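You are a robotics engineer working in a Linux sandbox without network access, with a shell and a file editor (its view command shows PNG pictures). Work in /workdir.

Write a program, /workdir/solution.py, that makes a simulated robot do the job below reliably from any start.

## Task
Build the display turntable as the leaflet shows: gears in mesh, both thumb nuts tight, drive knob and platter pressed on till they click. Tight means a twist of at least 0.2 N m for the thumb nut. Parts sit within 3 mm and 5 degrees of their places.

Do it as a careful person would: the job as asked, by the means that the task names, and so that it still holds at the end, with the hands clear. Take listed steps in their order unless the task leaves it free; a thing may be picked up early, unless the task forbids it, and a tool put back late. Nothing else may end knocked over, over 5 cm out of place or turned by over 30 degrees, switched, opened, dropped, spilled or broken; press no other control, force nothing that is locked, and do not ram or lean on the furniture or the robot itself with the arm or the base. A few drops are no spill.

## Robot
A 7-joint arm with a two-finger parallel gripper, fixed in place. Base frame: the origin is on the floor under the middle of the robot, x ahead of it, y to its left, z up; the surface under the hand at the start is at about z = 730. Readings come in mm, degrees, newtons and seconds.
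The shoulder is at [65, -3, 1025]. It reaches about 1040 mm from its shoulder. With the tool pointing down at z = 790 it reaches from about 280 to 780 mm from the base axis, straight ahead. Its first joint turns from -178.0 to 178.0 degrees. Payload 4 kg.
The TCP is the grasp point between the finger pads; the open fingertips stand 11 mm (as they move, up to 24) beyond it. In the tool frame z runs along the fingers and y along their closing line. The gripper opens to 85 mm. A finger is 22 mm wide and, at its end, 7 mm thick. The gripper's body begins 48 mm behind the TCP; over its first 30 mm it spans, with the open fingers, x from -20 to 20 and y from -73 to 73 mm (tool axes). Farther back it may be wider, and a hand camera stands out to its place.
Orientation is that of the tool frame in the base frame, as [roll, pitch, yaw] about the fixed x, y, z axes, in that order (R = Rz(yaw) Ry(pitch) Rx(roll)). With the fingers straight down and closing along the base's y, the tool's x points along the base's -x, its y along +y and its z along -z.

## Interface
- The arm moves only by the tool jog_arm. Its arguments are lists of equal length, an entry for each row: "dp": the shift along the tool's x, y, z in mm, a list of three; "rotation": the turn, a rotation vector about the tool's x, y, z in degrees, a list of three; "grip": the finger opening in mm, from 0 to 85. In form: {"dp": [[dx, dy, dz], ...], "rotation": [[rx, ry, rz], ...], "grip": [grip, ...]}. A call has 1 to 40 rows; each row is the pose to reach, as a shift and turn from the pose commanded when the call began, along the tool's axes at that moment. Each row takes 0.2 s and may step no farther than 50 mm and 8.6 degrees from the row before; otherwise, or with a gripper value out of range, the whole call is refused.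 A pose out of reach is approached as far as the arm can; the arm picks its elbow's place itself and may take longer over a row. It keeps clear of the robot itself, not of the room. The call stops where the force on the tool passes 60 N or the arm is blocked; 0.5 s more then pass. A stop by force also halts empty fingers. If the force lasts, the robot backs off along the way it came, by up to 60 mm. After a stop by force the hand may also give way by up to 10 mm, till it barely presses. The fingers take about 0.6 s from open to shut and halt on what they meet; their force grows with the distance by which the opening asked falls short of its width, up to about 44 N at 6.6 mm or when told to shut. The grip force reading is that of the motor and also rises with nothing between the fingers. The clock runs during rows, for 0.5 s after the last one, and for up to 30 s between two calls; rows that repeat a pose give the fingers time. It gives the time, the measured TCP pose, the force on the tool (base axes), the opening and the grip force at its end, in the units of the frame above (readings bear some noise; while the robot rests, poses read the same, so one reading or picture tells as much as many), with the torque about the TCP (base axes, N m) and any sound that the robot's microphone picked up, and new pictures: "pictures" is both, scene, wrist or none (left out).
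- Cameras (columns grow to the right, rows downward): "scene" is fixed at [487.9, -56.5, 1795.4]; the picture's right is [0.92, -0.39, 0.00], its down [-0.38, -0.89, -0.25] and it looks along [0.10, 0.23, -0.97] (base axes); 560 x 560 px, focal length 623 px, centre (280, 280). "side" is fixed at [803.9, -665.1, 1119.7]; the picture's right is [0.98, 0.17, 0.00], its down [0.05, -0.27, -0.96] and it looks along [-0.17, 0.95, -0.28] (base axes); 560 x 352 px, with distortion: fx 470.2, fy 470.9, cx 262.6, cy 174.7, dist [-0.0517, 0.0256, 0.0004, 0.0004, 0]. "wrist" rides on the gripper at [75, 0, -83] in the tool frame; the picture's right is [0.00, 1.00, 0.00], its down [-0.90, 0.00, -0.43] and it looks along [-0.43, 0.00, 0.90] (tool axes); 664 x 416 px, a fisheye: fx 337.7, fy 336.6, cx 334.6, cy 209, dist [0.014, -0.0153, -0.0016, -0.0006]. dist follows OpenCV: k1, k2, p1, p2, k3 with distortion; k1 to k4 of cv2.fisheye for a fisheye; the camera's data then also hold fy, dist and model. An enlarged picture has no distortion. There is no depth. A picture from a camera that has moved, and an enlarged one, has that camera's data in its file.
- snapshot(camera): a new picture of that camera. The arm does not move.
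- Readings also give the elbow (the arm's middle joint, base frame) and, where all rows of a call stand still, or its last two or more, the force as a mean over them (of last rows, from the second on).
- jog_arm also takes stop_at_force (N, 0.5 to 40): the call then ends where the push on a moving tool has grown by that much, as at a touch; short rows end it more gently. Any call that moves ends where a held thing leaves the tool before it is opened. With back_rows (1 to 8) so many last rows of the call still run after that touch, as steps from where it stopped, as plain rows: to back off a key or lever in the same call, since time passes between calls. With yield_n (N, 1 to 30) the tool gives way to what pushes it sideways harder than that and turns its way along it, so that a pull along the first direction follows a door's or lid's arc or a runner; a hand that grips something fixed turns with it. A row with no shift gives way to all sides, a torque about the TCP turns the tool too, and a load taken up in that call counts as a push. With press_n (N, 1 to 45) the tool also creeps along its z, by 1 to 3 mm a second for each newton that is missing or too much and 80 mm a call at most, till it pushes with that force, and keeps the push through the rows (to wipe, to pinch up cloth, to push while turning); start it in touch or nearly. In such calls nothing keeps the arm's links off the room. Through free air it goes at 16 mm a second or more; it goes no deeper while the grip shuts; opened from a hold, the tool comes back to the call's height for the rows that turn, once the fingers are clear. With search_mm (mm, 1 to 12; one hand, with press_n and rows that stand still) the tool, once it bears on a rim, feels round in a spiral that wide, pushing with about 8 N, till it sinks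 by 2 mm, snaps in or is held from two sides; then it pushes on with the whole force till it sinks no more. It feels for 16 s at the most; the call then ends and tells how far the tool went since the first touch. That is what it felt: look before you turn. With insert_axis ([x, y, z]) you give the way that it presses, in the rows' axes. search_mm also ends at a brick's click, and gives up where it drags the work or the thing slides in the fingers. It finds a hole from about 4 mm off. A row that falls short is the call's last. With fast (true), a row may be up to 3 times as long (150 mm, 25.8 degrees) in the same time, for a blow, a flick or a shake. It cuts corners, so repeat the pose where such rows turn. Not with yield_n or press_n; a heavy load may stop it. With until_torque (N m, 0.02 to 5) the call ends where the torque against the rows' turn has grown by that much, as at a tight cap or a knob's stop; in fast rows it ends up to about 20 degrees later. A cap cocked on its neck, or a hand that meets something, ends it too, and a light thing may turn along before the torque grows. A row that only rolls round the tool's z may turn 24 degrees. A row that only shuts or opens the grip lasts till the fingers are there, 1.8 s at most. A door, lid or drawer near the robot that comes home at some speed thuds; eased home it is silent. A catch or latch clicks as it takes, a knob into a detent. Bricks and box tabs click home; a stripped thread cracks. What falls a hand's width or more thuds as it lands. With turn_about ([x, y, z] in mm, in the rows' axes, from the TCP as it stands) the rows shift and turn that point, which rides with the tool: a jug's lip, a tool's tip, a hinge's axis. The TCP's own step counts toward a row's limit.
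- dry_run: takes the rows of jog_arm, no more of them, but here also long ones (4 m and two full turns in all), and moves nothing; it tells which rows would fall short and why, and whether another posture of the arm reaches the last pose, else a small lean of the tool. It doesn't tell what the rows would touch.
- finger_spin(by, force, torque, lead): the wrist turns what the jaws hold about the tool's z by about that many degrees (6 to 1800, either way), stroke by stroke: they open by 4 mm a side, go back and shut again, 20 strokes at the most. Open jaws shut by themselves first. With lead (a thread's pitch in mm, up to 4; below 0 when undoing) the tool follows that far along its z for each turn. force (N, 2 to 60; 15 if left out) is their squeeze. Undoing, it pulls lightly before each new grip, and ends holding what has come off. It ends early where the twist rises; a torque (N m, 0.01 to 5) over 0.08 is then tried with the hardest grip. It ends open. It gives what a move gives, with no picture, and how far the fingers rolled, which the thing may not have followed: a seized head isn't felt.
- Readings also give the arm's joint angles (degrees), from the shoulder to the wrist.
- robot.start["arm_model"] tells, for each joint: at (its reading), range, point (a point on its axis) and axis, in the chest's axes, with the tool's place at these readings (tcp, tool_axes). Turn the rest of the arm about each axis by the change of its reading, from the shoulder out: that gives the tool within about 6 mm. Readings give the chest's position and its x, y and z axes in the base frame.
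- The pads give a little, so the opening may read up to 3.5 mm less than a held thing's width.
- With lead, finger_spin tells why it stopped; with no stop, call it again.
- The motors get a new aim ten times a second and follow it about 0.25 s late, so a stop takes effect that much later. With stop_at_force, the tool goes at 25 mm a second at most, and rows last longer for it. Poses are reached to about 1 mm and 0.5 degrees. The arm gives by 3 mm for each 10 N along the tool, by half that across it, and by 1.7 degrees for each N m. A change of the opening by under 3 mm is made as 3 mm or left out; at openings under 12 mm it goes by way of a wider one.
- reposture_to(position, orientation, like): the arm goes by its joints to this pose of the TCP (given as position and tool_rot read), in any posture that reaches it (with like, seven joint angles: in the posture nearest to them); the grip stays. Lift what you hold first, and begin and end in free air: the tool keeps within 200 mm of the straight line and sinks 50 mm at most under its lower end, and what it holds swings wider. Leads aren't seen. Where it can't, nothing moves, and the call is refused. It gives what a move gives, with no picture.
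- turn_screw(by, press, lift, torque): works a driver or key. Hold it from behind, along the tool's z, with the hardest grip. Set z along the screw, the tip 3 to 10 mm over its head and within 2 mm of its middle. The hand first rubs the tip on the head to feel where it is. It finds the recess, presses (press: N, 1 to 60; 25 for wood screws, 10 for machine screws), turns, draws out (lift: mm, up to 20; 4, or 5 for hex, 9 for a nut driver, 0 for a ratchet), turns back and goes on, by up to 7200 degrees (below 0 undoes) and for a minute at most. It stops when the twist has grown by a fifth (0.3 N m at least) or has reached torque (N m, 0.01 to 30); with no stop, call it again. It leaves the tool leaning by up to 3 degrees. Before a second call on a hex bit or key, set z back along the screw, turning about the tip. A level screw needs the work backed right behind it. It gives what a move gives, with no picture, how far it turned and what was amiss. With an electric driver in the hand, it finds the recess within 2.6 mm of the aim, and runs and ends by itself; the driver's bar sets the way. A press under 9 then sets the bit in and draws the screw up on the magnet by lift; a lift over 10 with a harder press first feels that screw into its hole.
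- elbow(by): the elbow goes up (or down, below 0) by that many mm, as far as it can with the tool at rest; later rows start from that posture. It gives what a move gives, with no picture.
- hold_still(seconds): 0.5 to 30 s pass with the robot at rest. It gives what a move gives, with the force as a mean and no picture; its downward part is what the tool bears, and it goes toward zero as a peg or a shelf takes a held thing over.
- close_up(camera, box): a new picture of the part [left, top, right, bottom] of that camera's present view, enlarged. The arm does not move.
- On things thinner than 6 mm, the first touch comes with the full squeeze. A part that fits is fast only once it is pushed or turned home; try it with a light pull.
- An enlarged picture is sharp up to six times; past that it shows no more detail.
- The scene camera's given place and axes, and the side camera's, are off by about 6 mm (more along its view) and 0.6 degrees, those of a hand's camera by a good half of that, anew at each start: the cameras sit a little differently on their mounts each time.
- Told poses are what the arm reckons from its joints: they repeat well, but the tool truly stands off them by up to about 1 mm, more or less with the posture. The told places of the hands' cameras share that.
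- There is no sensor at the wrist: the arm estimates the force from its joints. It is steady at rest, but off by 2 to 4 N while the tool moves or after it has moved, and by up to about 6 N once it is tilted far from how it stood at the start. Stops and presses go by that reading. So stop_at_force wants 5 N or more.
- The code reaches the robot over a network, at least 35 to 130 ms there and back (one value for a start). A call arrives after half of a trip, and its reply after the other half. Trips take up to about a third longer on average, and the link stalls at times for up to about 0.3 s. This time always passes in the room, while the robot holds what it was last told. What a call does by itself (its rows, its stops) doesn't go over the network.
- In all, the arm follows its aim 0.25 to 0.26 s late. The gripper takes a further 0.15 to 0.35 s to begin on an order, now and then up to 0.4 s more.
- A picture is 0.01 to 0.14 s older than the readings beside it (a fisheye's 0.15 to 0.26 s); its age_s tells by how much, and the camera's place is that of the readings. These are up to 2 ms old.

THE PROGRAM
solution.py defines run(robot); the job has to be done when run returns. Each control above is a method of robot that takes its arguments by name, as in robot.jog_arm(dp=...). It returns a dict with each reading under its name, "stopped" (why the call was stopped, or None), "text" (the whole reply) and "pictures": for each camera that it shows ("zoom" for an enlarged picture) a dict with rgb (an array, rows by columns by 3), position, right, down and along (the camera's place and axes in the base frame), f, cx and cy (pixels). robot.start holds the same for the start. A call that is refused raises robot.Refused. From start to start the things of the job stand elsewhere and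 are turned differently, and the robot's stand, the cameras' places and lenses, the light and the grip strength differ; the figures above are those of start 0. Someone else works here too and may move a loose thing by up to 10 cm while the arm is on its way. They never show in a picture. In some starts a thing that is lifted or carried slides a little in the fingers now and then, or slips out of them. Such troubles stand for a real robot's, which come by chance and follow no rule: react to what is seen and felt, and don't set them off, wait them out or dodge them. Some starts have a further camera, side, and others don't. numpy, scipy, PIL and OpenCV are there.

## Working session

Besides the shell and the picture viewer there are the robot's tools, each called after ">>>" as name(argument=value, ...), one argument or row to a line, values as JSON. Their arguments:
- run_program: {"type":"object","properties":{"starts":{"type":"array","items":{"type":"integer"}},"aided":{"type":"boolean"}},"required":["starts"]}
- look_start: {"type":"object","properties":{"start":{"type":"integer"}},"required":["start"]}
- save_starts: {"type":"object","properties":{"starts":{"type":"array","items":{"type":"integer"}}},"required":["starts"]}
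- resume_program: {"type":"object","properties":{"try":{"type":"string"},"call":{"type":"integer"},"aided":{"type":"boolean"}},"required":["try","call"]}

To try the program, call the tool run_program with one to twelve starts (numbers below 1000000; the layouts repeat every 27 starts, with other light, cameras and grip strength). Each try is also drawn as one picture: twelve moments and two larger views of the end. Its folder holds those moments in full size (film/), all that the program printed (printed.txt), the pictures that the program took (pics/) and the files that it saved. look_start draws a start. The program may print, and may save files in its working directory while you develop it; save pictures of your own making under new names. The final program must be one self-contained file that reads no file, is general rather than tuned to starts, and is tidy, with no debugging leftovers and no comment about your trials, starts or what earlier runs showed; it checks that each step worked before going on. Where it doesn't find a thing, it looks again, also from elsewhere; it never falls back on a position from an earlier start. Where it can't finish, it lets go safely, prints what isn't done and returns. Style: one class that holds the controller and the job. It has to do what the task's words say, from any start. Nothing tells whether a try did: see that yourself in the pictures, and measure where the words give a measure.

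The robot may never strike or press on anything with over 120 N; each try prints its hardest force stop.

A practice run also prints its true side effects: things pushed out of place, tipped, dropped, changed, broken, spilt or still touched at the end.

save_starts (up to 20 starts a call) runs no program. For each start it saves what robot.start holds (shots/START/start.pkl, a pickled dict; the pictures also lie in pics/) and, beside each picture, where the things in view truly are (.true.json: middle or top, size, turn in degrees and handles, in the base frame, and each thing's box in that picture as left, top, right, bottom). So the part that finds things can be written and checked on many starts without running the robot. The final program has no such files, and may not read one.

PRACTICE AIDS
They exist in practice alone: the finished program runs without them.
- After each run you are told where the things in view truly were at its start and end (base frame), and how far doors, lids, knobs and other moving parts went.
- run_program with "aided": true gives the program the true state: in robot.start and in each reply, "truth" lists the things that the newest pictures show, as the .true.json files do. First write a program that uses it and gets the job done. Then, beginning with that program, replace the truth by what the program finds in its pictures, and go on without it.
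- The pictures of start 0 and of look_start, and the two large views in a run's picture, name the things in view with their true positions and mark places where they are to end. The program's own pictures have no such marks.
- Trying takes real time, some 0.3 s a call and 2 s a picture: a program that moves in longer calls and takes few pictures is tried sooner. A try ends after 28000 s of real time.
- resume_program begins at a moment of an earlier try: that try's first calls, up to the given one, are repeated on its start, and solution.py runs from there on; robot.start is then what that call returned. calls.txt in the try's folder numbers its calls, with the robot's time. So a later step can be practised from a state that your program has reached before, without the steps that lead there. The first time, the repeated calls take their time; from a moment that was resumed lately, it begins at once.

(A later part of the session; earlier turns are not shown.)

```bash
cd /workdir; ls dev; cat dev/mk.sh dev/final.sh; tail -60 runs/044_start58/log.txt
```

```text
common.py
devhook.py
e1.py
e10.py
e2.py
e3.py
e4.py
e5.py
e6.py
e7.py
e8.py
e9.py
ed.py
final.sh
fitbase.py
fitbase2.py
fitparts.py
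geo.py
inject.py
inject2.py
last_full.py
lib.py
mk.sh
mont.py
old_p4.py
old_p4b.py
p1_shapes.py
p2_vision.py
p3_find.py
p4_robot.py
pic.py
post.py
res.sh
resume.py
show.py
slides.py
sum.py
t1.py
t10.py
t11.py
t12.py
t13.py
t13b.py
t14.py
t15.py
t16.py
t17.py
t18.py
t19.py
t2.py
t20.py
t21.py
t22.py
t23.py
t3.py
t4.py
t5.py
t6.py
t7.py
t8.py
t9.py
#!/bin/bash
cd /workdir; cat dev/p1_shapes.py dev/p2_vision.py dev/p3_find.py dev/p4_robot.py dev/devhook.py "$@" > solution.py; python3 -m py_compile solution.py && python3 -m pyflakes solution.py 2>/dev/null | grep -v redefinition
#!/bin/bash
cd /workdir; cat dev/p1_shapes.py dev/p2_vision.py dev/p3_find.py dev/p4_robot.py | grep -v '^ *self\.note(' > ${1:-solution.py}; python3 -m py_compile ${1:-solution.py}; awk 'length>120 {print FILENAME": "FNR": "length}' ${1:-solution.py}; wc -l ${1:-solution.py}
  #43 jog_arm dp=30 grip=0.00 -> [495.0, 435.4, 789.5] F[0.7, -1.6, 2.3] Tz0.22 w23.9 q[54, 80, -21, 22, 43, 105, 43] t803.3 
  #44 jog_arm dp=18 grip=0.00 stop_at_force=9 -> [495.2, 435.1, 758.6] F[0.6, -1.0, 4.6] Tz0.33 w23.9 q[54, 82, -20, 21, 43, 103, 42] t807.5 
[44] put down (497.88 423.84 744.43 | yaw 15.56 tip 15.39 -55.19)
  #45 jog_arm dp=2 grip=0.00 -> [495.2, 435.1, 758.7] F[0.9, -0.9, 2.8] Tz0.33 w23.9 q[54, 82, -20, 22, 43, 103, 42] t808.5 
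  #46 jog_arm dp=3 grip=42.00 -> [495.2, 435.1, 758.6] F[0.5, -0.8, 2.1] Tz0.32 w42.0 q[54, 82, -20, 22, 43, 103, 42] t810.1 
  #47 jog_arm dp=6 grip=42.00 -> [495.0, 435.4, 833.5] F[-0.4, -1.2, 1.8] Tz0.11 w42.0 q[54, 77, -19, 19, 43, 109, 46] t811.9 
[47] plan thumb nut (497.88 423.84 744.43 | yaw 15.56 tip 15.39 -55.19) (502.45 407.46 758.10 | yaw 105.58 tip 11.77 -42.22) -40.00 15.27 42
  #48 jog_arm dp=16 grip=42.00 -> [509.5, 381.4, 843.5] F[-0.8, -4.5, -1.0] Tz-0.31 w42.0 q[-15, 74, -67, 86, 19, 40, 74] t815.9 
[49] part thumb nut <(498.04 422.97 744.45 | yaw 15.25 tip -15.06 55.28) sup 0.92 n 142> 1.00 0.92
  #51 jog_arm dp=4 grip=42.00 -> [508.7, 383.2, 778.2] F[-2.0, -2.2, 1.3] Tz-0.2 w42.0 q[-14, 80, -64, 86, 22, 36, 77] t819.8 
  #52 jog_arm dp=10 grip=42.00 stop_at_force=9 -> [502.7, 406.6, 758.2] F[-1.5, -5.6, 2.9] Tz-0.27 w42.0 q[-11, 82, -62, 85, 22, 33, 76] t822.4 
  #53 jog_arm dp=3 grip=0.00 -> [502.7, 406.5, 758.2] F[-1.0, -5.0, 1.5] Tz-0.21 w23.9 q[-11, 82, -62, 85, 22, 33, 76] t824.0 
  #54 jog_arm dp=8 grip=0.00 -> [509.4, 380.1, 844.5] F[-2.0, -2.6, 0.0] Tz-0.38 w23.9 q[-16, 74, -68, 86, 20, 40, 72] t826.2 
[55] held thumb nut <(504.97 396.41 830.80 | yaw 15.27 tip 15.13 -55.26) sup 0.95 n 78> (0.41 0.02 21.75 | yaw 98.83 tip 36.78 -0.13) (0.51 -0.01 21.95 | yaw 98.84 tip 36.95 -0.06)
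  #56 elbow by=300 -> [509.3, 380.1, 844.1] F[0.4, -3.4, 0.5] Tz-0.19 w23.9 q[12, 52, -8, 88, -57, 56, 129] t830.2 ['out of reach, approached as far as the arm can: row 1']
  #57 jog_arm dp=23 grip=0.00 -> [515.7, 429.9, 779.3] F[-0.9, -2.9, -0.3] Tz0.55 w23.9 q[75, 72, 40, 53, 1, 71, 75] t835.4 
  #58 jog_arm dp=18 grip=0.00 stop_at_force=9 -> [515.3, 429.3, 757.7] F[1.0, -2.5, 3.1] Tz0.21 w23.9 q[75, 74, 39, 53, 0, 70, 74] t839.0 ['stopped in row 15: the force on the tool changed by as much as was ask']
[58] put down (524.37 419.19 740.70 | yaw 30.56 tip 0.43 0.07)
  #59 jog_arm dp=2 grip=0.00 -> [515.4, 429.3, 757.7] F[1.0, -2.5, 3.0] Tz0.2 w23.9 q[75, 74, 39, 53, 0, 70, 74] t840.0 
  #60 jog_arm dp=3 grip=42.00 -> [516.4, 429.4, 757.6] F[1.3, -1.4, 3.2] Tz0.1 w42.0 q[75, 74, 39, 53, 0, 70, 74] t841.6 
  #61 jog_arm dp=6 grip=42.00 -> [515.9, 429.3, 833.5] F[0.2, -2.3, 0.2] Tz0.15 w42.0 q[75, 68, 39, 53, 3, 75, 77] t843.5 
[61] plan thumb nut (524.37 419.19 732.73 | yaw 30.56 tip 0.00 0.00) (524.37 419.19 759.43 | yaw 42.07 tip -0.00 -0.00) 0.00 39.41 42
  #62 elbow by=300 -> [515.8, 429.1, 833.5] F[0.4, -1.8, 0.8] Tz0.14 w42.0 q[65, 64, 13, 52, 27, 78, 65] t845.3 ['out of reach, approached as far as the arm can: row 1']
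  #63 jog_arm dp=22 grip=42.00 -> [524.0, 419.3, 839.0] F[0.2, -1.1, 1.1] Tz0.01 w42.0 q[47, 53, 12, 61, -10, 66, 6] t850.3 
[64] part thumb nut <(525.38 419.01 732.96 | yaw 30.56 tip 0.00 0.00) sup 0.93 n 116> 1.00 0.93
  #66 jog_arm dp=3 grip=42.00 -> [525.2, 419.6, 790.8] F[-1.1, -3.0, 2.7] Tz0.23 w42.0 q[47, 57, 11, 63, -11, 61, 7] t853.8 
  #67 jog_arm dp=10 grip=42.00 stop_at_force=9 -> [525.2, 419.1, 758.9] F[-0.8, -1.4, 0.5] Tz0.17 w42.0 q[47, 59, 11, 64, -11, 57, 7] t856.4 
  #68 jog_arm dp=3 grip=0.00 -> [525.3, 419.1, 759.1] F[-1.3, -1.3, 0.3] Tz0.17 w23.9 q[47, 59, 11, 64, -11, 57, 7] t858.0 
  #69 jog_arm dp=8 grip=0.00 -> [525.2, 418.6, 839.2] F[-2.5, -1.0, 0.5] Tz0.17 w23.9 q[48, 53, 13, 61, -11, 66, 7] t860.1 
[70] held thumb nut <(525.06 418.40 812.72 | yaw 30.56 tip 0.00 -0.00) sup 0.95 n 87> (-0.38 0.01 26.47 | yaw 11.54 tip -0.30 -0.10) (-0.14 -0.01 26.14 | yaw 11.54 tip -0.30 -0.10)
  #71 jog_arm dp=26 grip=0.00 -> [469.6, 33.8, 836.6] F[-0.9, -3.1, 1.4] Tz0.02 w23.9 q[20, 31, 22, 112, -17, 40, 17] t866.2 
[72] held thumb nut <(469.60 33.67 809.98 | yaw -6.54 tip -0.20 -0.02) sup 0.99 n 85> (-0.24 0.08 26.61 | yaw 11.54 tip -0.30 -0.10) (-0.38 0.01 26.47 | yaw 11.54 tip -0.30 -0.10)
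[73] base <(515.68 141.28 732.73 | yaw -84.91 tip 0.00 0.00) sup 0.73 n 233>
  #74 jog_arm dp=3 grip=0.00 -> [525.0, 38.5, 827.9] F[-1.7, -2.0, 1.0] Tz0.05 w23.9 q[18, 37, 21, 101, -18, 45, 16] t867.9 
  #75 jog_arm dp=4 grip=0.00 -> [525.4, 38.5, 821.5] F[1.1, -3.0, 0.5] Tz0.21 w23.9 q[18, 38, 20, 101, -18, 44, 16] t869.3 
[76] held thumb nut <(525.15 38.82 795.00 | yaw -6.54 tip -0.19 -0.12) sup 0.97 n 87> (-0.45 -0.34 26.49 | yaw 11.54 tip -0.30 -0.10) (-0.24 0.08 26.61 | yaw 11.54 tip -0.30 -0.10)
[76] hover (102.90 0.33 62.27 | yaw 78.36 tip 0.10 -0.20)
  #77 jog_arm dp=3 grip=0.00 -> [525.4, 38.5, 821.6] F[1.1, -3.0, 0.4] Tz0.21 w23.9 q[18, 38, 20, 101, -18, 44, 16] t870.8 
  #78 jog_arm dp=12 grip=0.00 stop_at_force=9 -> [525.0, 38.6, 810.4] F[-2.5, -2.5, 5.9] Tz0.08 w23.9 q[18, 39, 20, 101, -18, 43, 16] t873.8 
[78] down (102.81 -0.24 51.18 | yaw 78.36 tip 0.00 0.20)
  #79 jog_arm dp=2 grip=0.00 -> [525.0, 38.6, 810.4] F[-1.9, -2.6, 4.2] Tz0.08 w23.9 q[18, 39, 20, 101, -18, 43, 16] t874.8 
  #80 jog_arm dp=3 grip=35.00 -> [525.1, 38.5, 810.0] F[-0.9, -1.7, 1.4] Tz0.03 w35.3 q[18, 39, 20, 101, -18, 43, 16] t876.4 
  #81 jog_arm dp=2 grip=35.00 -> [524.9, 38.5, 839.9] F[-1.3, -0.6, 2.2] Tz-0.15 w35.3 q[18, 36, 21, 100, -16, 47, 15] t877.4 
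  #82 jog_arm dp=5 grip=35.00 -> [480.0, 34.1, 833.6] F[-1.1, -1.9, 1.1] Tz0.04 w35.3 q[19, 32, 20, 109, -16, 41, 16] t879.0 
[83] part thumb nut <(524.97 38.81 784.04 | yaw -84.91 tip 0.00 0.00) sup 0.92 n 113> 1.00 0.92
  #84 jog_arm dp=5 grip=36.00 -> [525.0, 38.3, 836.2] F[-0.9, -1.8, -0.3] Tz-0.07 w35.3 q[19, 36, 22, 100, -17, 47, 16] t881.0 
  #85 jog_arm dp=9 grip=36.00 stop_at_force=9 -> [525.1, 38.2, 810.4] F[-0.2, -1.7, 0.7] Tz0.14 w35.3 q[18, 39, 20, 101, -18, 43, 17] t883.4 
  #86 finger_spin by=1800 torque=0.40 lead=1.00 -> [525.7, 38.5, 806.9] F[-1.6, 0.1, 0.4] Tz0.04 w35.9 q[39, 49, 56, 102, -49, 56, -167] t946.9 ['fingers rolled: 930.0']
  #87 jog_arm dp=3 grip=35.90 -> [524.8, 39.3, 807.9] F[-2.1, -1.5, 1.7] Tz0.04 w35.9 q[38, 49, 56, 102, -49, 56, -167] t948.1 
  #88 finger_spin by=1800 torque=0.40 lead=1.00 -> [524.4, 38.4, 804.6] F[-1.0, -0.6, 2.5] Tz-0.02 w35.9 q[37, 48, 54, 103, -48, 54, -167] t1020.4 ['fingers rolled: 900.0']
  #89 jog_arm dp=3 grip=35.90 -> [524.5, 38.5, 804.6] F[-0.3, -3.2, 1.2] Tz0.03 w35.9 q[38, 49, 54, 102, -48, 55, -168] t1021.6 
  #90 finger_spin by=1800 torque=0.40 lead=1.00 -> [525.0, 38.6, 803.2] F[-1.8, -2.9, 2.1] Tz-0.06 w36.3 q[31, 44, 42, 102, -38, 49, -127] t1069.3 ['fingers rolled: 335.0', 'stopped: the twist at the wrist rose to the torque asked for']
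  #91 jog_arm dp=3 grip=0.00 -> [525.0, 38.6, 803.2] F[-1.8, -3.4, 2.3] Tz-0.06 w23.9 q[31, 44, 42, 102, -38, 49, -127] t1071.1 
  #92 jog_arm dp=5 grip=0.00 -> [525.1, 38.6, 803.2] F[-2.4, -1.8, 3.0] Tz0.35 w24.8 q[32, 45, 43, 102, -39, 50, -130] t1072.7 
  #93 jog_arm dp=3 grip=36.30 -> [525.1, 38.6, 803.1] F[-1.7, -0.8, 2.5] Tz-0.08 w36.8 q[32, 45, 43, 102, -39, 50, -130] t1074.5 
[93] twist 0.42 43.79
  #94 jog_arm dp=3 grip=36.30 -> [524.6, 38.5, 834.0] F[-0.8, -2.3, 2.1] Tz-0.09 w36.8 q[33, 42, 45, 101, -36, 53, -132] t1075.7 
  #95 elbow by=300 -> [524.8, 38.5, 834.0] F[-1.0, -3.3, 1.4] Tz-0.05 w36.8 q[20, 37, 24, 100, -20, 47, -147] t1077.3 ['out of reach, approached as far as the arm can: row 1']
  #96 jog_arm dp=27 grip=36.30 -> [480.5, 35.1, 833.7] F[-1.8, -1.3, 1.0] Tz-0.01 w36.8 q[-10, 34, -22, 108, 18, 42, -17] t1083.3 
[97] part thumb nut <(524.97 38.48 776.67 | yaw -84.91 tip 0.00 0.00) sup 0.96 n 112> 1.00 0.96
```

```bash
cd /workdir; head -30 runs/044_start58/log.txt | cut -c1-220; wc -l dev/p*.py; cat dev/devhook.py
```

```text
  #1 jog_arm dp=10 grip=85.00 -> [438.3, 31.4, 1044.0] F[-0.9, -2.3, 1.9] Tz-0.01 w85.3 q[-48, 30, -81, 94, -150, -82, 149] t708.9 
  #2 reposture_to position=[438.75233321196504, 30.86800426567507, 1044.8] orientation=[180, 0, 4.64423341272865] like=[4.64423341272865, 10, 0, 100, 0, 70, 0] -> [438.9, 30.8, 1044.7] F[-0.3, -1.9, 0.9] Tz0.04 w85.3 q[8
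  #3 jog_arm dp=9 grip=85.00 -> [414.3, -82.7, 913.3] F[-0.3, -3.1, 0.7] Tz0.11 w85.3 q[-4, 17, 11, 113, -4, 50, 5] t723.0 
[4] candidate platter <(509.51 -72.60 732.90 | yaw -90.00 tip 0.00 0.00) sup 0.62 n 285> 0.62
[5] part platter <(509.75 -72.35 732.45 | yaw -90.00 tip 0.00 0.00) sup 0.95 n 330> 1.00 0.95
[5] candidate drive knob <(406.16 -81.16 732.88 | yaw -90.00 tip 0.00 0.00) sup 0.83 n 161> 0.83
[6] part drive knob <(405.86 -81.53 732.87 | yaw -90.00 tip 0.00 0.00) sup 0.91 n 161> 1.00 0.91
[6] candidate model mount <(499.96 -166.59 732.86 | yaw -90.00 tip 0.00 0.00) sup 0.81 n 172> 0.81
[7] part model mount <(499.84 -167.00 732.89 | yaw -90.00 tip 0.00 0.00) sup 0.86 n 172> 1.00 0.86
  #8 jog_arm dp=10 grip=85.00 -> [356.0, 137.4, 913.1] F[-1.4, -1.7, 2.5] Tz0.05 w85.3 q[20, 13, -6, 119, 2, 48, -2] t728.4 
  #10 jog_arm dp=15 grip=85.00 -> [624.0, -143.1, 913.5] F[-0.3, -0.6, 0.1] Tz0.01 w85.3 q[-10, 43, 9, 68, -7, 70, 5] t732.9 
  #12 jog_arm dp=19 grip=85.00 -> [420.5, 364.1, 912.3] F[-2.6, -2.7, 1.4] Tz0.0 w85.3 q[40, 35, -8, 84, 5, 61, -4] t738.3 
[13] candidate thumb nut <(566.16 339.47 732.66 | yaw -90.00 tip 0.00 0.00) sup 0.78 n 117> 0.78
[14] part thumb nut <(567.55 338.16 745.94 | yaw -90.00 tip 0.00 0.00) sup 0.82 n 171> 1.00 0.82
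[14] plan thumb nut (567.55 338.16 745.94 | yaw -90.00 tip 0.00 0.00) (555.74 342.19 757.01 | yaw -18.83 tip -44.96 15.33) -124.00 15.04 42
  #15 jog_arm dp=21 grip=42.00 -> [525.4, 352.7, 840.7] F[2.5, -0.9, 3.1] Tz0.06 w42.4 q[92, 62, 50, 99, 28, 26, -109] t744.2 
[16] part thumb nut <(566.87 337.99 745.95 | yaw -90.00 tip 0.00 0.00) sup 0.88 n 170> 1.00 0.88
  #18 jog_arm dp=4 grip=42.00 -> [555.0, 341.2, 789.4] F[1.5, -2.0, 2.0] Tz0.24 w42.4 q[89, 70, 51, 98, 27, 20, -112] t747.2 
  #19 jog_arm dp=11 grip=42.00 stop_at_force=9 -> [555.2, 341.6, 757.5] F[0.8, -1.1, 1.6] Tz0.29 w42.4 q[89, 74, 50, 96, 25, 19, -113] t750.0 
  #20 jog_arm dp=3 grip=0.00 -> [555.1, 341.8, 757.9] F[1.1, -0.3, 2.1] Tz0.28 w24.4 q[89, 74, 50, 96, 25, 19, -113] t751.8 
  #21 jog_arm dp=8 grip=0.00 -> [524.4, 352.1, 839.9] F[1.2, -2.1, 0.5] Tz0.22 w24.4 q[93, 62, 51, 99, 26, 27, -107] t754.0 
[22] held thumb nut <(536.37 347.85 827.64 | yaw -90.33 tip 0.31 -0.87) sup 0.88 n 146> (-2.79 0.09 17.43 | yaw 79.78 tip -47.32 -0.78) (-2.99 0.01 16.93 | yaw 79.33 tip -47.50 -0.11)
  #23 elbow by=300 -> [524.5, 352.3, 840.8] F[1.8, -0.9, 1.5] Tz0.16 w24.4 q[69, 51, 10, 98, 71, 50, -140] t756.9 ['out of reach, approached as far as the arm can: row 1']
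  #24 jog_arm dp=31 grip=0.00 -> [494.6, 435.8, 789.3] F[-1.8, 0.3, 1.6] Tz0.35 w0.0 q[53, 80, -23, 21, 46, 106, 43] t763.2 ['stopped in row 29: the held thing left the tool; the commanded pose is']
[24] TROUBLE the thumb nut has slipped out of the fingers
  #25 jog_arm dp=6 grip=85.00 -> [494.6, 435.4, 824.8] F[-1.2, -0.8, 0.0] Tz0.24 w85.3 q[54, 78, -23, 20, 46, 109, 45] t765.0 
  #26 jog_arm dp=22 grip=85.00 -> [479.8, 34.4, 821.2] F[-1.0, -3.6, 2.1] Tz0.04 w85.3 q[-9, 35, -20, 109, 18, 39, -17] t770.0 
[27] part thumb nut <(521.89 35.50 789.61 | yaw -84.86 tip 0.00 0.00) sup 0.24 n 113> 1.00 0.24
  #28 jog_arm dp=12 grip=85.00 -> [511.6, 10.2, 888.7] F[-1.7, -2.4, 2.1] Tz-0.04 w85.3 q[-24, 35, -39, 98, 26, 56, 40] t773.5 
[29] part thumb nut <(527.94 41.28 784.20 | yaw -84.86 tip 0.00 0.00) sup 0.27 n 114> 1.00 0.27
  297 dev/p1_shapes.py
  195 dev/p2_vision.py
  221 dev/p3_find.py
 1008 dev/p4_robot.py
   14 dev/pic.py
    7 dev/post.py
 1742 total


_LOG = open('log.txt', 'w', buffering=1)
def _fmt(x):
    if isinstance(x, SimpleNamespace) and hasattr(x, 'support'):
        return f'<{_fmt(x.pose)} sup {x.support:.2f} n {x.count}>'
    if isinstance(x, np.ndarray) and x.shape == (4, 4):
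        z = x[:3, 2] * np.sign(x[2, 2])
        return f'({x[0,3]:.2f} {x[1,3]:.2f} {x[2,3]:.2f} | yaw {heading(x[:3,0]):.2f} tip {np.degrees(z[0]):.2f} {np.degrees(z[1]):.2f})'
    if isinstance(x, (float, np.floating)): return f'{x:.2f}'
    if isinstance(x, np.ndarray): return str(np.round(x.astype(float), 2 if np.abs(x).max() < 30 else 0).tolist())
    return str(x)
_STD = ('clock','position','tool_rot','force','torque','opening','grasp_force','joint angles','elbow','chest position','chest axes','mean force',"joints allow a turn about the tool's z of",'stops so far','strokes')
class _Spy:
    def __init__(s, robot):
        s._r = robot; s.start = robot.start; s.Refused = robot.Refused; s.n = 0; s.truth = robot.start.get('truth')
    def __getattr__(s, name):
        def call(**kw):
            r = getattr(s._r, name)(**kw); s.n += 1; s.last = r.get('pictures')
            if r.get('truth'): s.truth = r['truth']
            if 'position' in r:
                extra = [l[:70] for l in r['text'].split('\n') if l.split(':')[0] not in _STD]
                opt = {k: (len(v) if k == 'dp' else v[-1] if k == 'grip' else v) for k, v in kw.items() if k != 'rotation'}
                print(f"  #{s.n} {name} {' '.join(f'{k}={_fmt(v)}' for k, v in opt.items())} -> {r['position']} F{r['force']} Tz{r['torque'][2]} w{r['opening']} q{np.round(r['joint angles']).astype(int).tolist()} t{r['clock']}", extra or '', file=_LOG)
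            return r
        return call
def _note(self, *a): print(f'[{self.robot.n}]', *[_fmt(x) for x in a], file=_LOG)
TurntableBuilder.note = _note
def run(robot):
    TurntableBuilder(_Spy(robot)).build()
```

```bash
cd /workdir; sed -n 1,420p dev/p4_robot.py
```

```text
# ---------------------------------------------------------------- the robot and the job

FLY_HEIGHT = 78.0
ATTEMPTS = 7
NUT_TWIST, LEAST_NUT_TWIST = 0.4, 0.25
MOST_PUSH = 42.0
PUSH = 45.0
SPARE_REACH = 10.0
SURVEY_PLACES = ((-230, -120), (230, -120), (-290, 90), (290, 90), (0, -180))
SURVEY_VIEWS = ((270, 0), (220, 70), (320, -70))


class TurntableBuilder:
    """Drives the robot, keeps track of where things are and builds the turntable.

    Whatever goes wrong in a step raises RuntimeError; the step then starts over from what is seen.
    """

    def __init__(self, robot):
        self.robot = robot
        self.clicked = False
        self.read(robot.start)
        self.aim = self.tool.copy()
        self.grip = 85.0
        self.lenses = dict(robot.start['pictures'])
        self.corrections = {'wrist': np.eye(4), 'scene': np.eye(4)}
        model = robot.start['arm_model']
        shoulder, elbow, wrist = (np.array(model['point'][i]) for i in (1, 3, 5))
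        self.shoulder = np.array([*model['point'][0][:2], shoulder[2]]) + robot.start['chest position']
        self.upper_arm, self.forearm = norm(elbow - shoulder), norm(wrist - elbow)
        self.arm_length, self.hand_length = self.upper_arm + self.forearm, norm(wrist - model['tcp'])
        self.mat = self.leaflet = self.base = self.held = None
        self.loose = []
        self.lost_at = {}
        self.last_push = np.zeros(3)
        self.fitted = []
        self.done = []

    # ------------------------------------------------------------ moving

    def read(self, reply):
        self.reply = reply
        self.tool = frame(reply['position'])
        self.tool[:3, :3] = Rotation.from_euler('xyz', reply['tool_rot'], degrees=True).as_matrix()
        self.clicked |= bool(re.search(r'heard:.*(snap|click)', reply.get('text') or ''))
        return reply

    def jog(self, poses, grip=None, **options):
        """Runs the tool through the poses, a row each; tells whether it got through unstopped."""
        self.grip = self.grip if grip is None else float(np.clip(grip, 0, 85))
        through = True
        for first in range(0, len(poses), 40):
            rows = [inverse(self.aim) @ pose for pose in poses[first:first + 40]]
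            reply = self.read(self.robot.jog_arm(
                dp=[row[:3, 3].tolist() for row in rows], rotation=[rotation_of(row).tolist() for row in rows],
                grip=[self.grip] * len(rows), **options))
            through = not reply['stopped'] and 'out of reach' not in reply['text']
            self.aim = self.aim @ rows[-1] if through else self.tool.copy()
            if not through:
                break
        if self.held is not None and self.reply['opening'] < self.held.width - 6:
            kind, self.held, self.grip = self.held.kind, None, 85.0
            self.lost_at[kind] = self.tool[:3, 3]
            raise RuntimeError(f'the {kind} has slipped out of the fingers')
        return through

    def bearing(self, point):
        return heading(point - self.shoulder)

    def roll_of(self, pose):
        """The hand's yaw against the arm's plane, which is about the last joint's angle."""
        return wrap(yaw_and_lean(pose)[0] - self.bearing(pose[:3, 3]))

    def path(self, start, goals, step=35.0, unwind=False):
        """Poses along straight legs; with unwind the hand turns the way round that its last joint allows."""
        joints = self.reply['joint angles']
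        roll = joints[6] + joints[4] * np.cos(np.radians(joints[5]))
        roll += wrap(self.roll_of(start) - roll)
        state = np.r_[start[:3, 3], self.bearing(start[:3, 3]) + roll, yaw_and_lean(start)[1]]
        poses = []
        for goal in goals:
            end = np.r_[goal[:3, 3], self.bearing(goal[:3, 3]) + self.roll_of(goal), yaw_and_lean(goal)[1]]
            change = end - state
            if not unwind:
                change[3] = wrap(change[3])
            count = int(np.ceil(max(norm(change[:3]) / step, (abs(change[3]) + norm(change[4:])) / 7, 0.5)))
            for share in np.arange(1, count + 1) / count:
                between = state + change * share
                poses.append(hand_pose(between[:3], between[3], between[4:]))
            state = state + change
        return poses

    def line_to(self, goal, step=20.0, rest=2, unwind=False, **options):
        return self.jog(self.path(self.aim, [goal], step, unwind) + [goal] * rest, **options)

    def feel_to(self, goal, step):
        """Goes towards the goal till it meets something; tells whether it got there."""
        return self.line_to(goal, step, stop_at_force=9)

        self.jog([self.aim] * 3, grip=opening)

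    def reach_to(self, pose):
        """The vector from the shoulder to the wrist when the tool is at the pose."""
        return carry(pose, (0, 0, -self.hand_length)) - self.shoulder

    def reachable(self, pose, spare=8.0):
        """Tells whether the arm, with its elbow up and its wrist not bent backwards, gets the tool to the pose."""
        reach = self.reach_to(pose)
        span = norm(reach)
        if not 235 < span < self.arm_length - spare or abs(self.roll_of(pose)) > 155:
            return False
        dip = np.arccos((span ** 2 + self.forearm ** 2 - self.upper_arm ** 2) / (2 * span * self.forearm))
        forearm = Rotation.from_euler('ZY', [np.arctan2(reach[1], reach[0]), np.arccos(reach[2] / span) + dip])
        twist, bend, roll = (forearm.inv() * Rotation.from_matrix(pose[:3, :3])).as_euler('ZYZ', degrees=True)
        return (bend < 112 and bend * np.cos(np.radians(twist)) > -5
                and abs(wrap(roll + 180 * (abs(twist) < 90))) < 160)

    def obstacles(self, but=None):
        """The shapes and poses of all that stands about, but for a loose part or the base."""
        found = [(SHAPES[thing.kind], thing.pose) for thing in self.loose if thing is not but]
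        if self.base is not None and but is not self.base:
            found.append((assembly(self.fitted), self.base))
        if self.leaflet is not None:
            found += [(LEAFLET_SOLIDS, self.leaflet @ frame(rotation=(-LEAFLET_LEAN, 0, 0))), (ROOM, self.mat)]
        return found

    def balls(self, opening, cargo=True):
        """The hand and what it holds as balls (x, y, z, radius) in the tool frame."""
        if self.held is None or not cargo:
            return hand_balls(opening)
        hull = SHAPES[self.held.kind].hull
        points = carry(self.held.pose, np.vstack([hull, hull[::2] * (0.5, 0.5, 1)]))
        return np.vstack([hand_balls(opening), np.c_[points, np.ones(len(points))]])

    def clearance(self, poses, opening, but=None, cargo=True, ground=True):
        """The least gap between the obstacles and the hand and forearm at these poses."""
        balls = self.balls(opening, cargo)
        wrists = np.array([carry(pose, (0, 0, -self.hand_length)) for pose in poses])
        points = np.vstack([carry(pose, balls[:, :3]) for pose in poses]
                           + [wrists + unit(self.shoulder - wrists) * (1, 1, 0) * along for along in (70, 140, 210)])
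        radii = np.r_[np.tile(balls[:, 3], len(poses)), np.full(3 * len(poses), 50.0)]
        gaps = [distance_to(body, pose, points) - radii for body, pose in self.obstacles(but)]
        if ground:
            gaps.append((points[:, 2] - radii - self.mat[2, 3])[radii > 8])
        return min(gap.min() for gap in gaps)

    def aloft(self, pose):
        """The pose, raised if need be so that hand and cargo pass over all that stands on the mat."""
        balls = self.balls(self.grip)
        bottom = (carry(pose, balls[:, :3])[:, 2] - balls[:, 3]).min()
        height = max(FLY_HEIGHT, assembly(self.fitted).height + 12)
        return shifted(pose, UP * max(0.0, self.mat[2, 3] + height - bottom))

    def route(self, start, end, opening):
        """The poses of the freest way between two poses aloft."""
        best = None
        for back, up in ((0, 0), (0, 40), (60, 0), (60, 40), (120, 20), (180, 40), (240, 60)):
            for shares in ((0, 1), (1, 0), (1, 1)) if back else ((1, 1),):
                detour = [shifted(pose, UP * up - self.mat[:3, 1] * back * share)
                          for pose, share in zip((start, end), shares)]
                poses = self.path(start, detour + [end] if back or up else [end], 18 if self.held else 35, True)
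                spans = norm([self.reach_to(pose) for pose in poses], axis=1)
                merit = min(self.clearance(poses, opening), 14) - 0.01 * (back + up)
                merit -= 30 * (spans.max() > self.arm_length - 2 or spans.min() < 228)
                if best is None or merit > best[0]:
                    best = merit, poses
            if best[0] > 11:
                break
        if best[0] < 0:
            raise RuntimeError('there is no free way for the hand')
        return best[1]

    def travel(self, goal, grip=None):
        """Takes the hand up, across by a free route and down to the goal."""
        self.straighten_arm()
        opening = max(self.reply['opening'], self.grip if grip is None else grip)
        start, end = self.aloft(self.aim), self.aloft(goal)
        rise = self.path(self.aim, [start], 15) if start[2, 3] > self.aim[2, 3] + 0.1 else []
        sink = self.path(end, [goal], 20) if end[2, 3] > goal[2, 3] + 0.1 else []
        if not self.jog(rise + self.route(start, end, opening) + sink + [goal] * 3, grip):
            raise RuntimeError('the arm has not got where it was sent')
        error = inverse(self.aim) @ self.tool
        if norm(error[:3, 3]) > 0.7 or norm(rotation_of(error)) > 0.4:
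            self.aim = self.tool.copy()

    def aside(self, bearing, roll):
        """The tool pose at the bearing that is high and close to the robot."""
        return hand_pose(self.shoulder + level(bearing) * 380 + UP * 20, bearing + roll)

    def stand_aside(self, bearing):
        """Swings the hand round to the bearing, out of everything's way."""
        now, roll = self.bearing(self.aim[:3, 3]), np.clip(self.roll_of(self.aim), -120, 120)
        goals = [self.aside(each, roll) for each in np.linspace(now, bearing, 2 + int(abs(bearing - now) / 20))]
        self.jog(self.path(self.aim, goals, unwind=True) + goals[-1:] * 2)

    def straighten_arm(self):
        """Undoes a shoulder or wrist that has flipped over, well away from all things, and raises a low elbow."""
        joints, bearing = self.reply['joint angles'], self.bearing(self.tool[:3, 3])
        if abs(wrap(joints[0] - bearing)) > 90 or joints[5] < 0 and abs(joints[4]) > 90:
            clear = self.aside(bearing, np.clip(self.roll_of(self.aim), -120, 120))
            if self.leaflet is not None:
                start = self.aloft(self.aim)
                self.jog(self.path(self.aim, [start], 15) + self.route(start, clear, 85) + [clear] * 2)
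            with suppress(self.robot.Refused):
                self.read(self.robot.reposture_to(position=clear[:3, 3].tolist(), orientation=[180, 0, bearing],
                                                  like=[bearing, 10, 0, 100, 0, 70, 0]))
            self.aim = self.tool.copy()
        elif abs(joints[2]) > 35 and abs(joints[5]) > 20:
            self.read(self.robot.elbow(by=300))
            self.aim = self.tool.copy()

    # ------------------------------------------------------------ looking

    def view_of(self, picture, camera, but):
        """The picture with all that may hide things in it."""
        view = make_view(picture, self.corrections[camera])
        view.screens = self.obstacles(but) + [(hand_shape(self.reply['opening']), self.tool)]
        if self.held is not None and but is not self.held:
            view.screens.append((SHAPES[self.held.kind], self.tool @ self.held.pose))
        return view

    def snapshot(self, camera='wrist', but=None):
        return self.view_of(self.robot.snapshot(camera=camera)['pictures'][camera], camera, but)

    def close_up(self, point, radius, camera='wrist', but=None):
        """An enlarged view of what lies within the radius of the point."""
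        wide = make_view(self.lenses[camera], self.corrections[camera])
        if camera == 'wrist':
            wide.pose = self.tool @ CAMERA_POSE @ self.corrections[camera]
        size = np.array(wide.rgb.shape[1::-1])
        half = max(radius * pixels_per_mm(wide, point), size[0] / 12)
        centre = np.clip(project(wide, point), 20, size - 20)
        box = np.r_[np.maximum(centre - half, 0), np.minimum(centre + half, size)]
        reply = self.robot.close_up(camera=camera, box=[int(edge) for edge in box])
        return self.view_of(reply['pictures']['zoom'], camera, but)

    def go_and_face(self, point, distance, yaw, lean=(0, 0, 0)):
        """Puts the wrist camera at that distance from the point, as near as it can to that attitude.

        Tells whether there was a place for it.
        """
        bearing = self.bearing(point)
        options = sorted((abs(tilt) + abs(twist) / 2, tilt, twist)
                         for tilt in range(-20, 61, 10) for twist in (0, -25, 25, -50, 50))
        for _, tilt, twist in options:
            pose = hand_pose((0, 0, 0), yaw + twist, lean + lean_towards(bearing, tilt))
            pose = shifted(pose, point - carry(pose @ CAMERA_POSE, (0, -0.22 * distance, 0.975 * distance)))
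            if self.reachable(pose) and self.clearance([pose], 85) > 25:
                self.travel(pose)
                return True
        return False

    def get_bearings(self):
        """Finds the mat, the leaflet and the base; if need be with the arm out of the scene camera's way."""
        camera = self.lenses['scene']
        sight = np.array(camera['along'])
        ahead = self.bearing(camera['position'] + sight * (BENCH_TOP - camera['position'][2]) / sight[2])
        side = 1 if self.bearing(self.tool[:3, 3]) > ahead else -1
        for aside in (None, 60 * side, -60 * side, 0):
            if aside is not None:
                self.stand_aside(ahead + aside)
            if aside == 0:
                self.line_to(hand_pose(self.aim[:3, 3] + UP * 120, ahead, lean_towards(ahead, 45)), unwind=True)
            if self.find_bench('wrist' if aside == 0 else 'scene') and self.calibrate():
                return
        raise LookupError('the mat, the leaflet and the base are not to be made out')

    def find_bench(self, camera):
        """Tells whether the camera shows the mat, the leaflet and the base."""
        self.leaflet = self.base = None
        view = self.snapshot(camera)
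        self.mat = find_mat(view, BENCH_TOP + MAT_THICKNESS)
        if self.mat is None:
            return False
        leaflet = find_leaflet(view, self.mat @ frame((0, 40, 0)), 90)
        self.note('bench', self.mat, leaflet)
        self.leaflet = leaflet.pose
        return leaflet.support > 0.4 and self.find_base(camera, self.mat, MAT_HALF)

    def find_base(self, camera, ground, half):
        """Looks for the base within half (x, y) of the ground pose; tells whether it is there."""
        body, wide = assembly(self.fitted), self.snapshot(camera, self.base)
        places = (pose for _, pose in spot(wide, body, ground, half)
                  if in_sight(wide, carry(pose, body.core)).mean() > 0.6)
        for pose in islice(places, 4):
            view = self.close_up(carry(pose, UP * 20), 150, camera, self.base)
            seen = fit_base(view, body, pose, 10, (-2.5, -1.2, 0, 1.2, 2.5, 177.5, 178.8, 180, 181.2, 182.5))
            self.note('find base', camera, seen)
            if seen.support > (0.5 if self.fitted else 0.7):
                self.base = upright((*seen.pose[:2, 3], ground[2, 3]), heading(seen.pose[:3, 0]))
                return True
        return False

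    def facing(self):
        """The heading square to the base that points away from the robot."""
        bearing = self.bearing(self.base[:3, 3])
        return bearing + wrap(heading(self.base[:3, 1]) - bearing, 180)

    def calibrate(self):
        """Measures the wrist camera's error and the base's pose from views of the base; tells whether they agree."""
        body, guess, sightings, misses = assembly([]), self.base, [], 0
        for turn, tilt in ((0, 0), (0, 25), (60, 25), (100, 0), (0, -25), (-60, -25), (-100, 0)):
            middle = carry(self.base, UP * 20)
            if misses < 2 and self.go_and_face(middle, 240, self.facing() + turn,
                                               lean_towards(self.bearing(middle) + 90, tilt)):
                view = self.close_up(middle, 150, but=self.base)
                seen = fit_base(view, body, self.base, *((16, (0,)) if sightings else (36, (0, -1.2, 1.2))))
                self.note('calibration view', turn, tilt, seen)
                misses += seen.support < 0.75
                if seen.support >= 0.75:
                    self.base = upright((*seen.pose[:2, 3], guess[2, 3]), heading(seen.pose[:3, 0]))
                    sightings.append((view, seen))
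        if len(sightings) < 4:
            return False
        correction, base, error = solve_camera(sightings, self.base)
        self.note('calibrated', correction, rotation_of(correction), base, error)
        if error < 0.5:
            self.corrections['wrist'], self.base = correction, base
            self.mat, self.leaflet = (shifted(pose, base[:3, 3] - guess[:3, 3]) for pose in (self.mat, self.leaflet))
        return error < 0.5

    def measure_leaflet(self):
        """Measures the leaflet with the wrist camera, so that the hand can work close beside it."""
        foot = self.leaflet[:3, 3]
        if self.go_and_face(foot, 300, heading(self.leaflet[:3, 1]), lean_towards(self.bearing(foot), 20)):
            view = self.snapshot()
            view.screens = view.screens[-1:]
            seen = find_leaflet(view, self.leaflet, 24)
            self.note('leaflet', seen)
            if seen.support > 0.4:
                self.leaflet = seen.pose

    def measure_base(self, step):
        """Measures the base about the step's place; gives that view."""
        body = assembly(self.fitted)
        whole = step.kind == 'bridge bar'
        view = self.close_up(carry(self.base, (step.x, 0, 25)), 140 if whole else 75, but=self.base)
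        seen = fit(view, body, snap(view, body, [self.base], 3)[0], (3, 3, 0, 0, 0, 1 if whole else 0.05))
        self.note('base', seen)
        if seen.support > 0.45:
            self.base = seen.pose
            view.screens.append((body, self.base))
            return view
        self.find_base_anew()
        raise RuntimeError('the base has been moved')

    def find_base_anew(self):
        for turn in (0, 70, -70):
            if (self.go_and_face(self.base[:3, 3], 260, self.facing() + turn)
                    and self.find_base('wrist', self.base, (130, 130))):
                return
        raise RuntimeError('the base is not to be seen')

    def measure_part(self, kind, poses, span, but=None):
        """Measures a part in a close-up; gives its pose, or None if it is not within span of the poses.

        A gear's pose has a tooth on its x axis.
        """
        body = SHAPES[kind]
        view = self.close_up(middle_of(body, poses[0]), body.radius + body.height / 3 + span + 6, but=but)
        seen = best_fit(view, body, poses + [flipped(body, poses[0])] * (180 in body.topples), span)
        self.note('part', kind, seen, colour_share(view, body, seen.pose), likeness(view, body, seen))
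        if likeness(view, body, seen) < 0.66:
            return None
        if body.teeth and tilt_of(seen.pose) < 45:
            phase = tooth_phase(view, body, seen.pose)[0]
            return seen.pose @ upright((0, 0, 0), wrap(phase - heading(seen.pose[:3, 0]), 360 / body.teeth))
        return seen.pose

    def measure_held(self):
        """Measures how the part sits in the fingers."""
        body = SHAPES[self.held.kind]
        pose = self.tool @ self.held.pose
        if body.lines:
            view = self.close_up(carry(self.tool, (35, 0, 22)), 85)
        else:
            view = self.close_up(middle_of(body, pose), body.radius + body.height / 3 + 14)
        view.screens = [(hand_shape(self.held.width), self.tool)]
        seen = best_fit(view, body, [shifted(pose, -UP * slide) for slide in (0, 3, 6, 9)], 2, self.tool[:3, :2].T)
        self.note('held', self.held.kind, seen, inverse(self.tool) @ seen.pose, self.held.pose)
        if seen.support < 0.55:
            raise RuntimeError(f'the {self.held.kind} is not to be made out in the fingers')
        self.held.pose = inverse(self.tool) @ seen.pose

    def missing(self, kind):
        """How many parts of the kind are neither built in, nor in the hand, nor known to lie somewhere."""
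        return sum(step.kind == kind for step in STEPS) - sum(
            thing is not None and thing.kind == kind for thing in self.fitted + self.loose + [self.held])

    def is_vacant(self, body, pose):
        """Tells whether nothing known stands where the part is thought to be."""
        inner = carry(pose, 0.6 * body.hull + 0.4 * body.hull.mean(axis=0))
        return min(distance_to(*obstacle, inner).min() for obstacle in self.obstacles()) > 0.5

    def is_at_rest(self, body, pose):
        """Tells whether the part, so posed, bears on the mat or on something known, by its outside or by a bore."""
        outside, bores = (min(points[:, 2].min() - self.mat[2, 3],
                              *(distance_to(*obstacle, points).min() for obstacle in self.obstacles()))
                          for points in (carry(pose, body.hull), carry(pose, [(x, 0, z) for x, _, z in body.rings])))
        return self.is_vacant(body, pose) and outside > -6 and min(outside, bores) < 4

    def likely_places(self, view, body, grounds, fallen=False):
        """The free places on the grounds, each a pose and a reach, that look most like the part."""
        found = [each for ground in grounds for each in spot(view, body, *ground, fallen)]
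        if fallen:
            found = [(merit + 0.2 * plainness(view, middle_of(body, pose), self.mat, self.base), pose)
                     for merit, pose in found if beyond_mat(self.mat, pose[:3, 3]).max() < 60]
        pixels = []
        for _, pose in sorted(found, key=lambda each: -each[0]):
            pixel = project(view, middle_of(body, pose))
            if (all(norm(pixel - other) > 12 for other in pixels)
                    and colour_share(view, body, pose) > 0.4 and self.is_vacant(body, pose)):
                pixels.append(pixel)
                yield pose

    def note_standing(self, view, kind, ground):
        """Notes each new part of the kind that the view shows on the ground and that a close-up bears out."""
        body = SHAPES[kind]
        for rank, pose in enumerate(islice(self.likely_places(view, body, [ground]), 4)):
```

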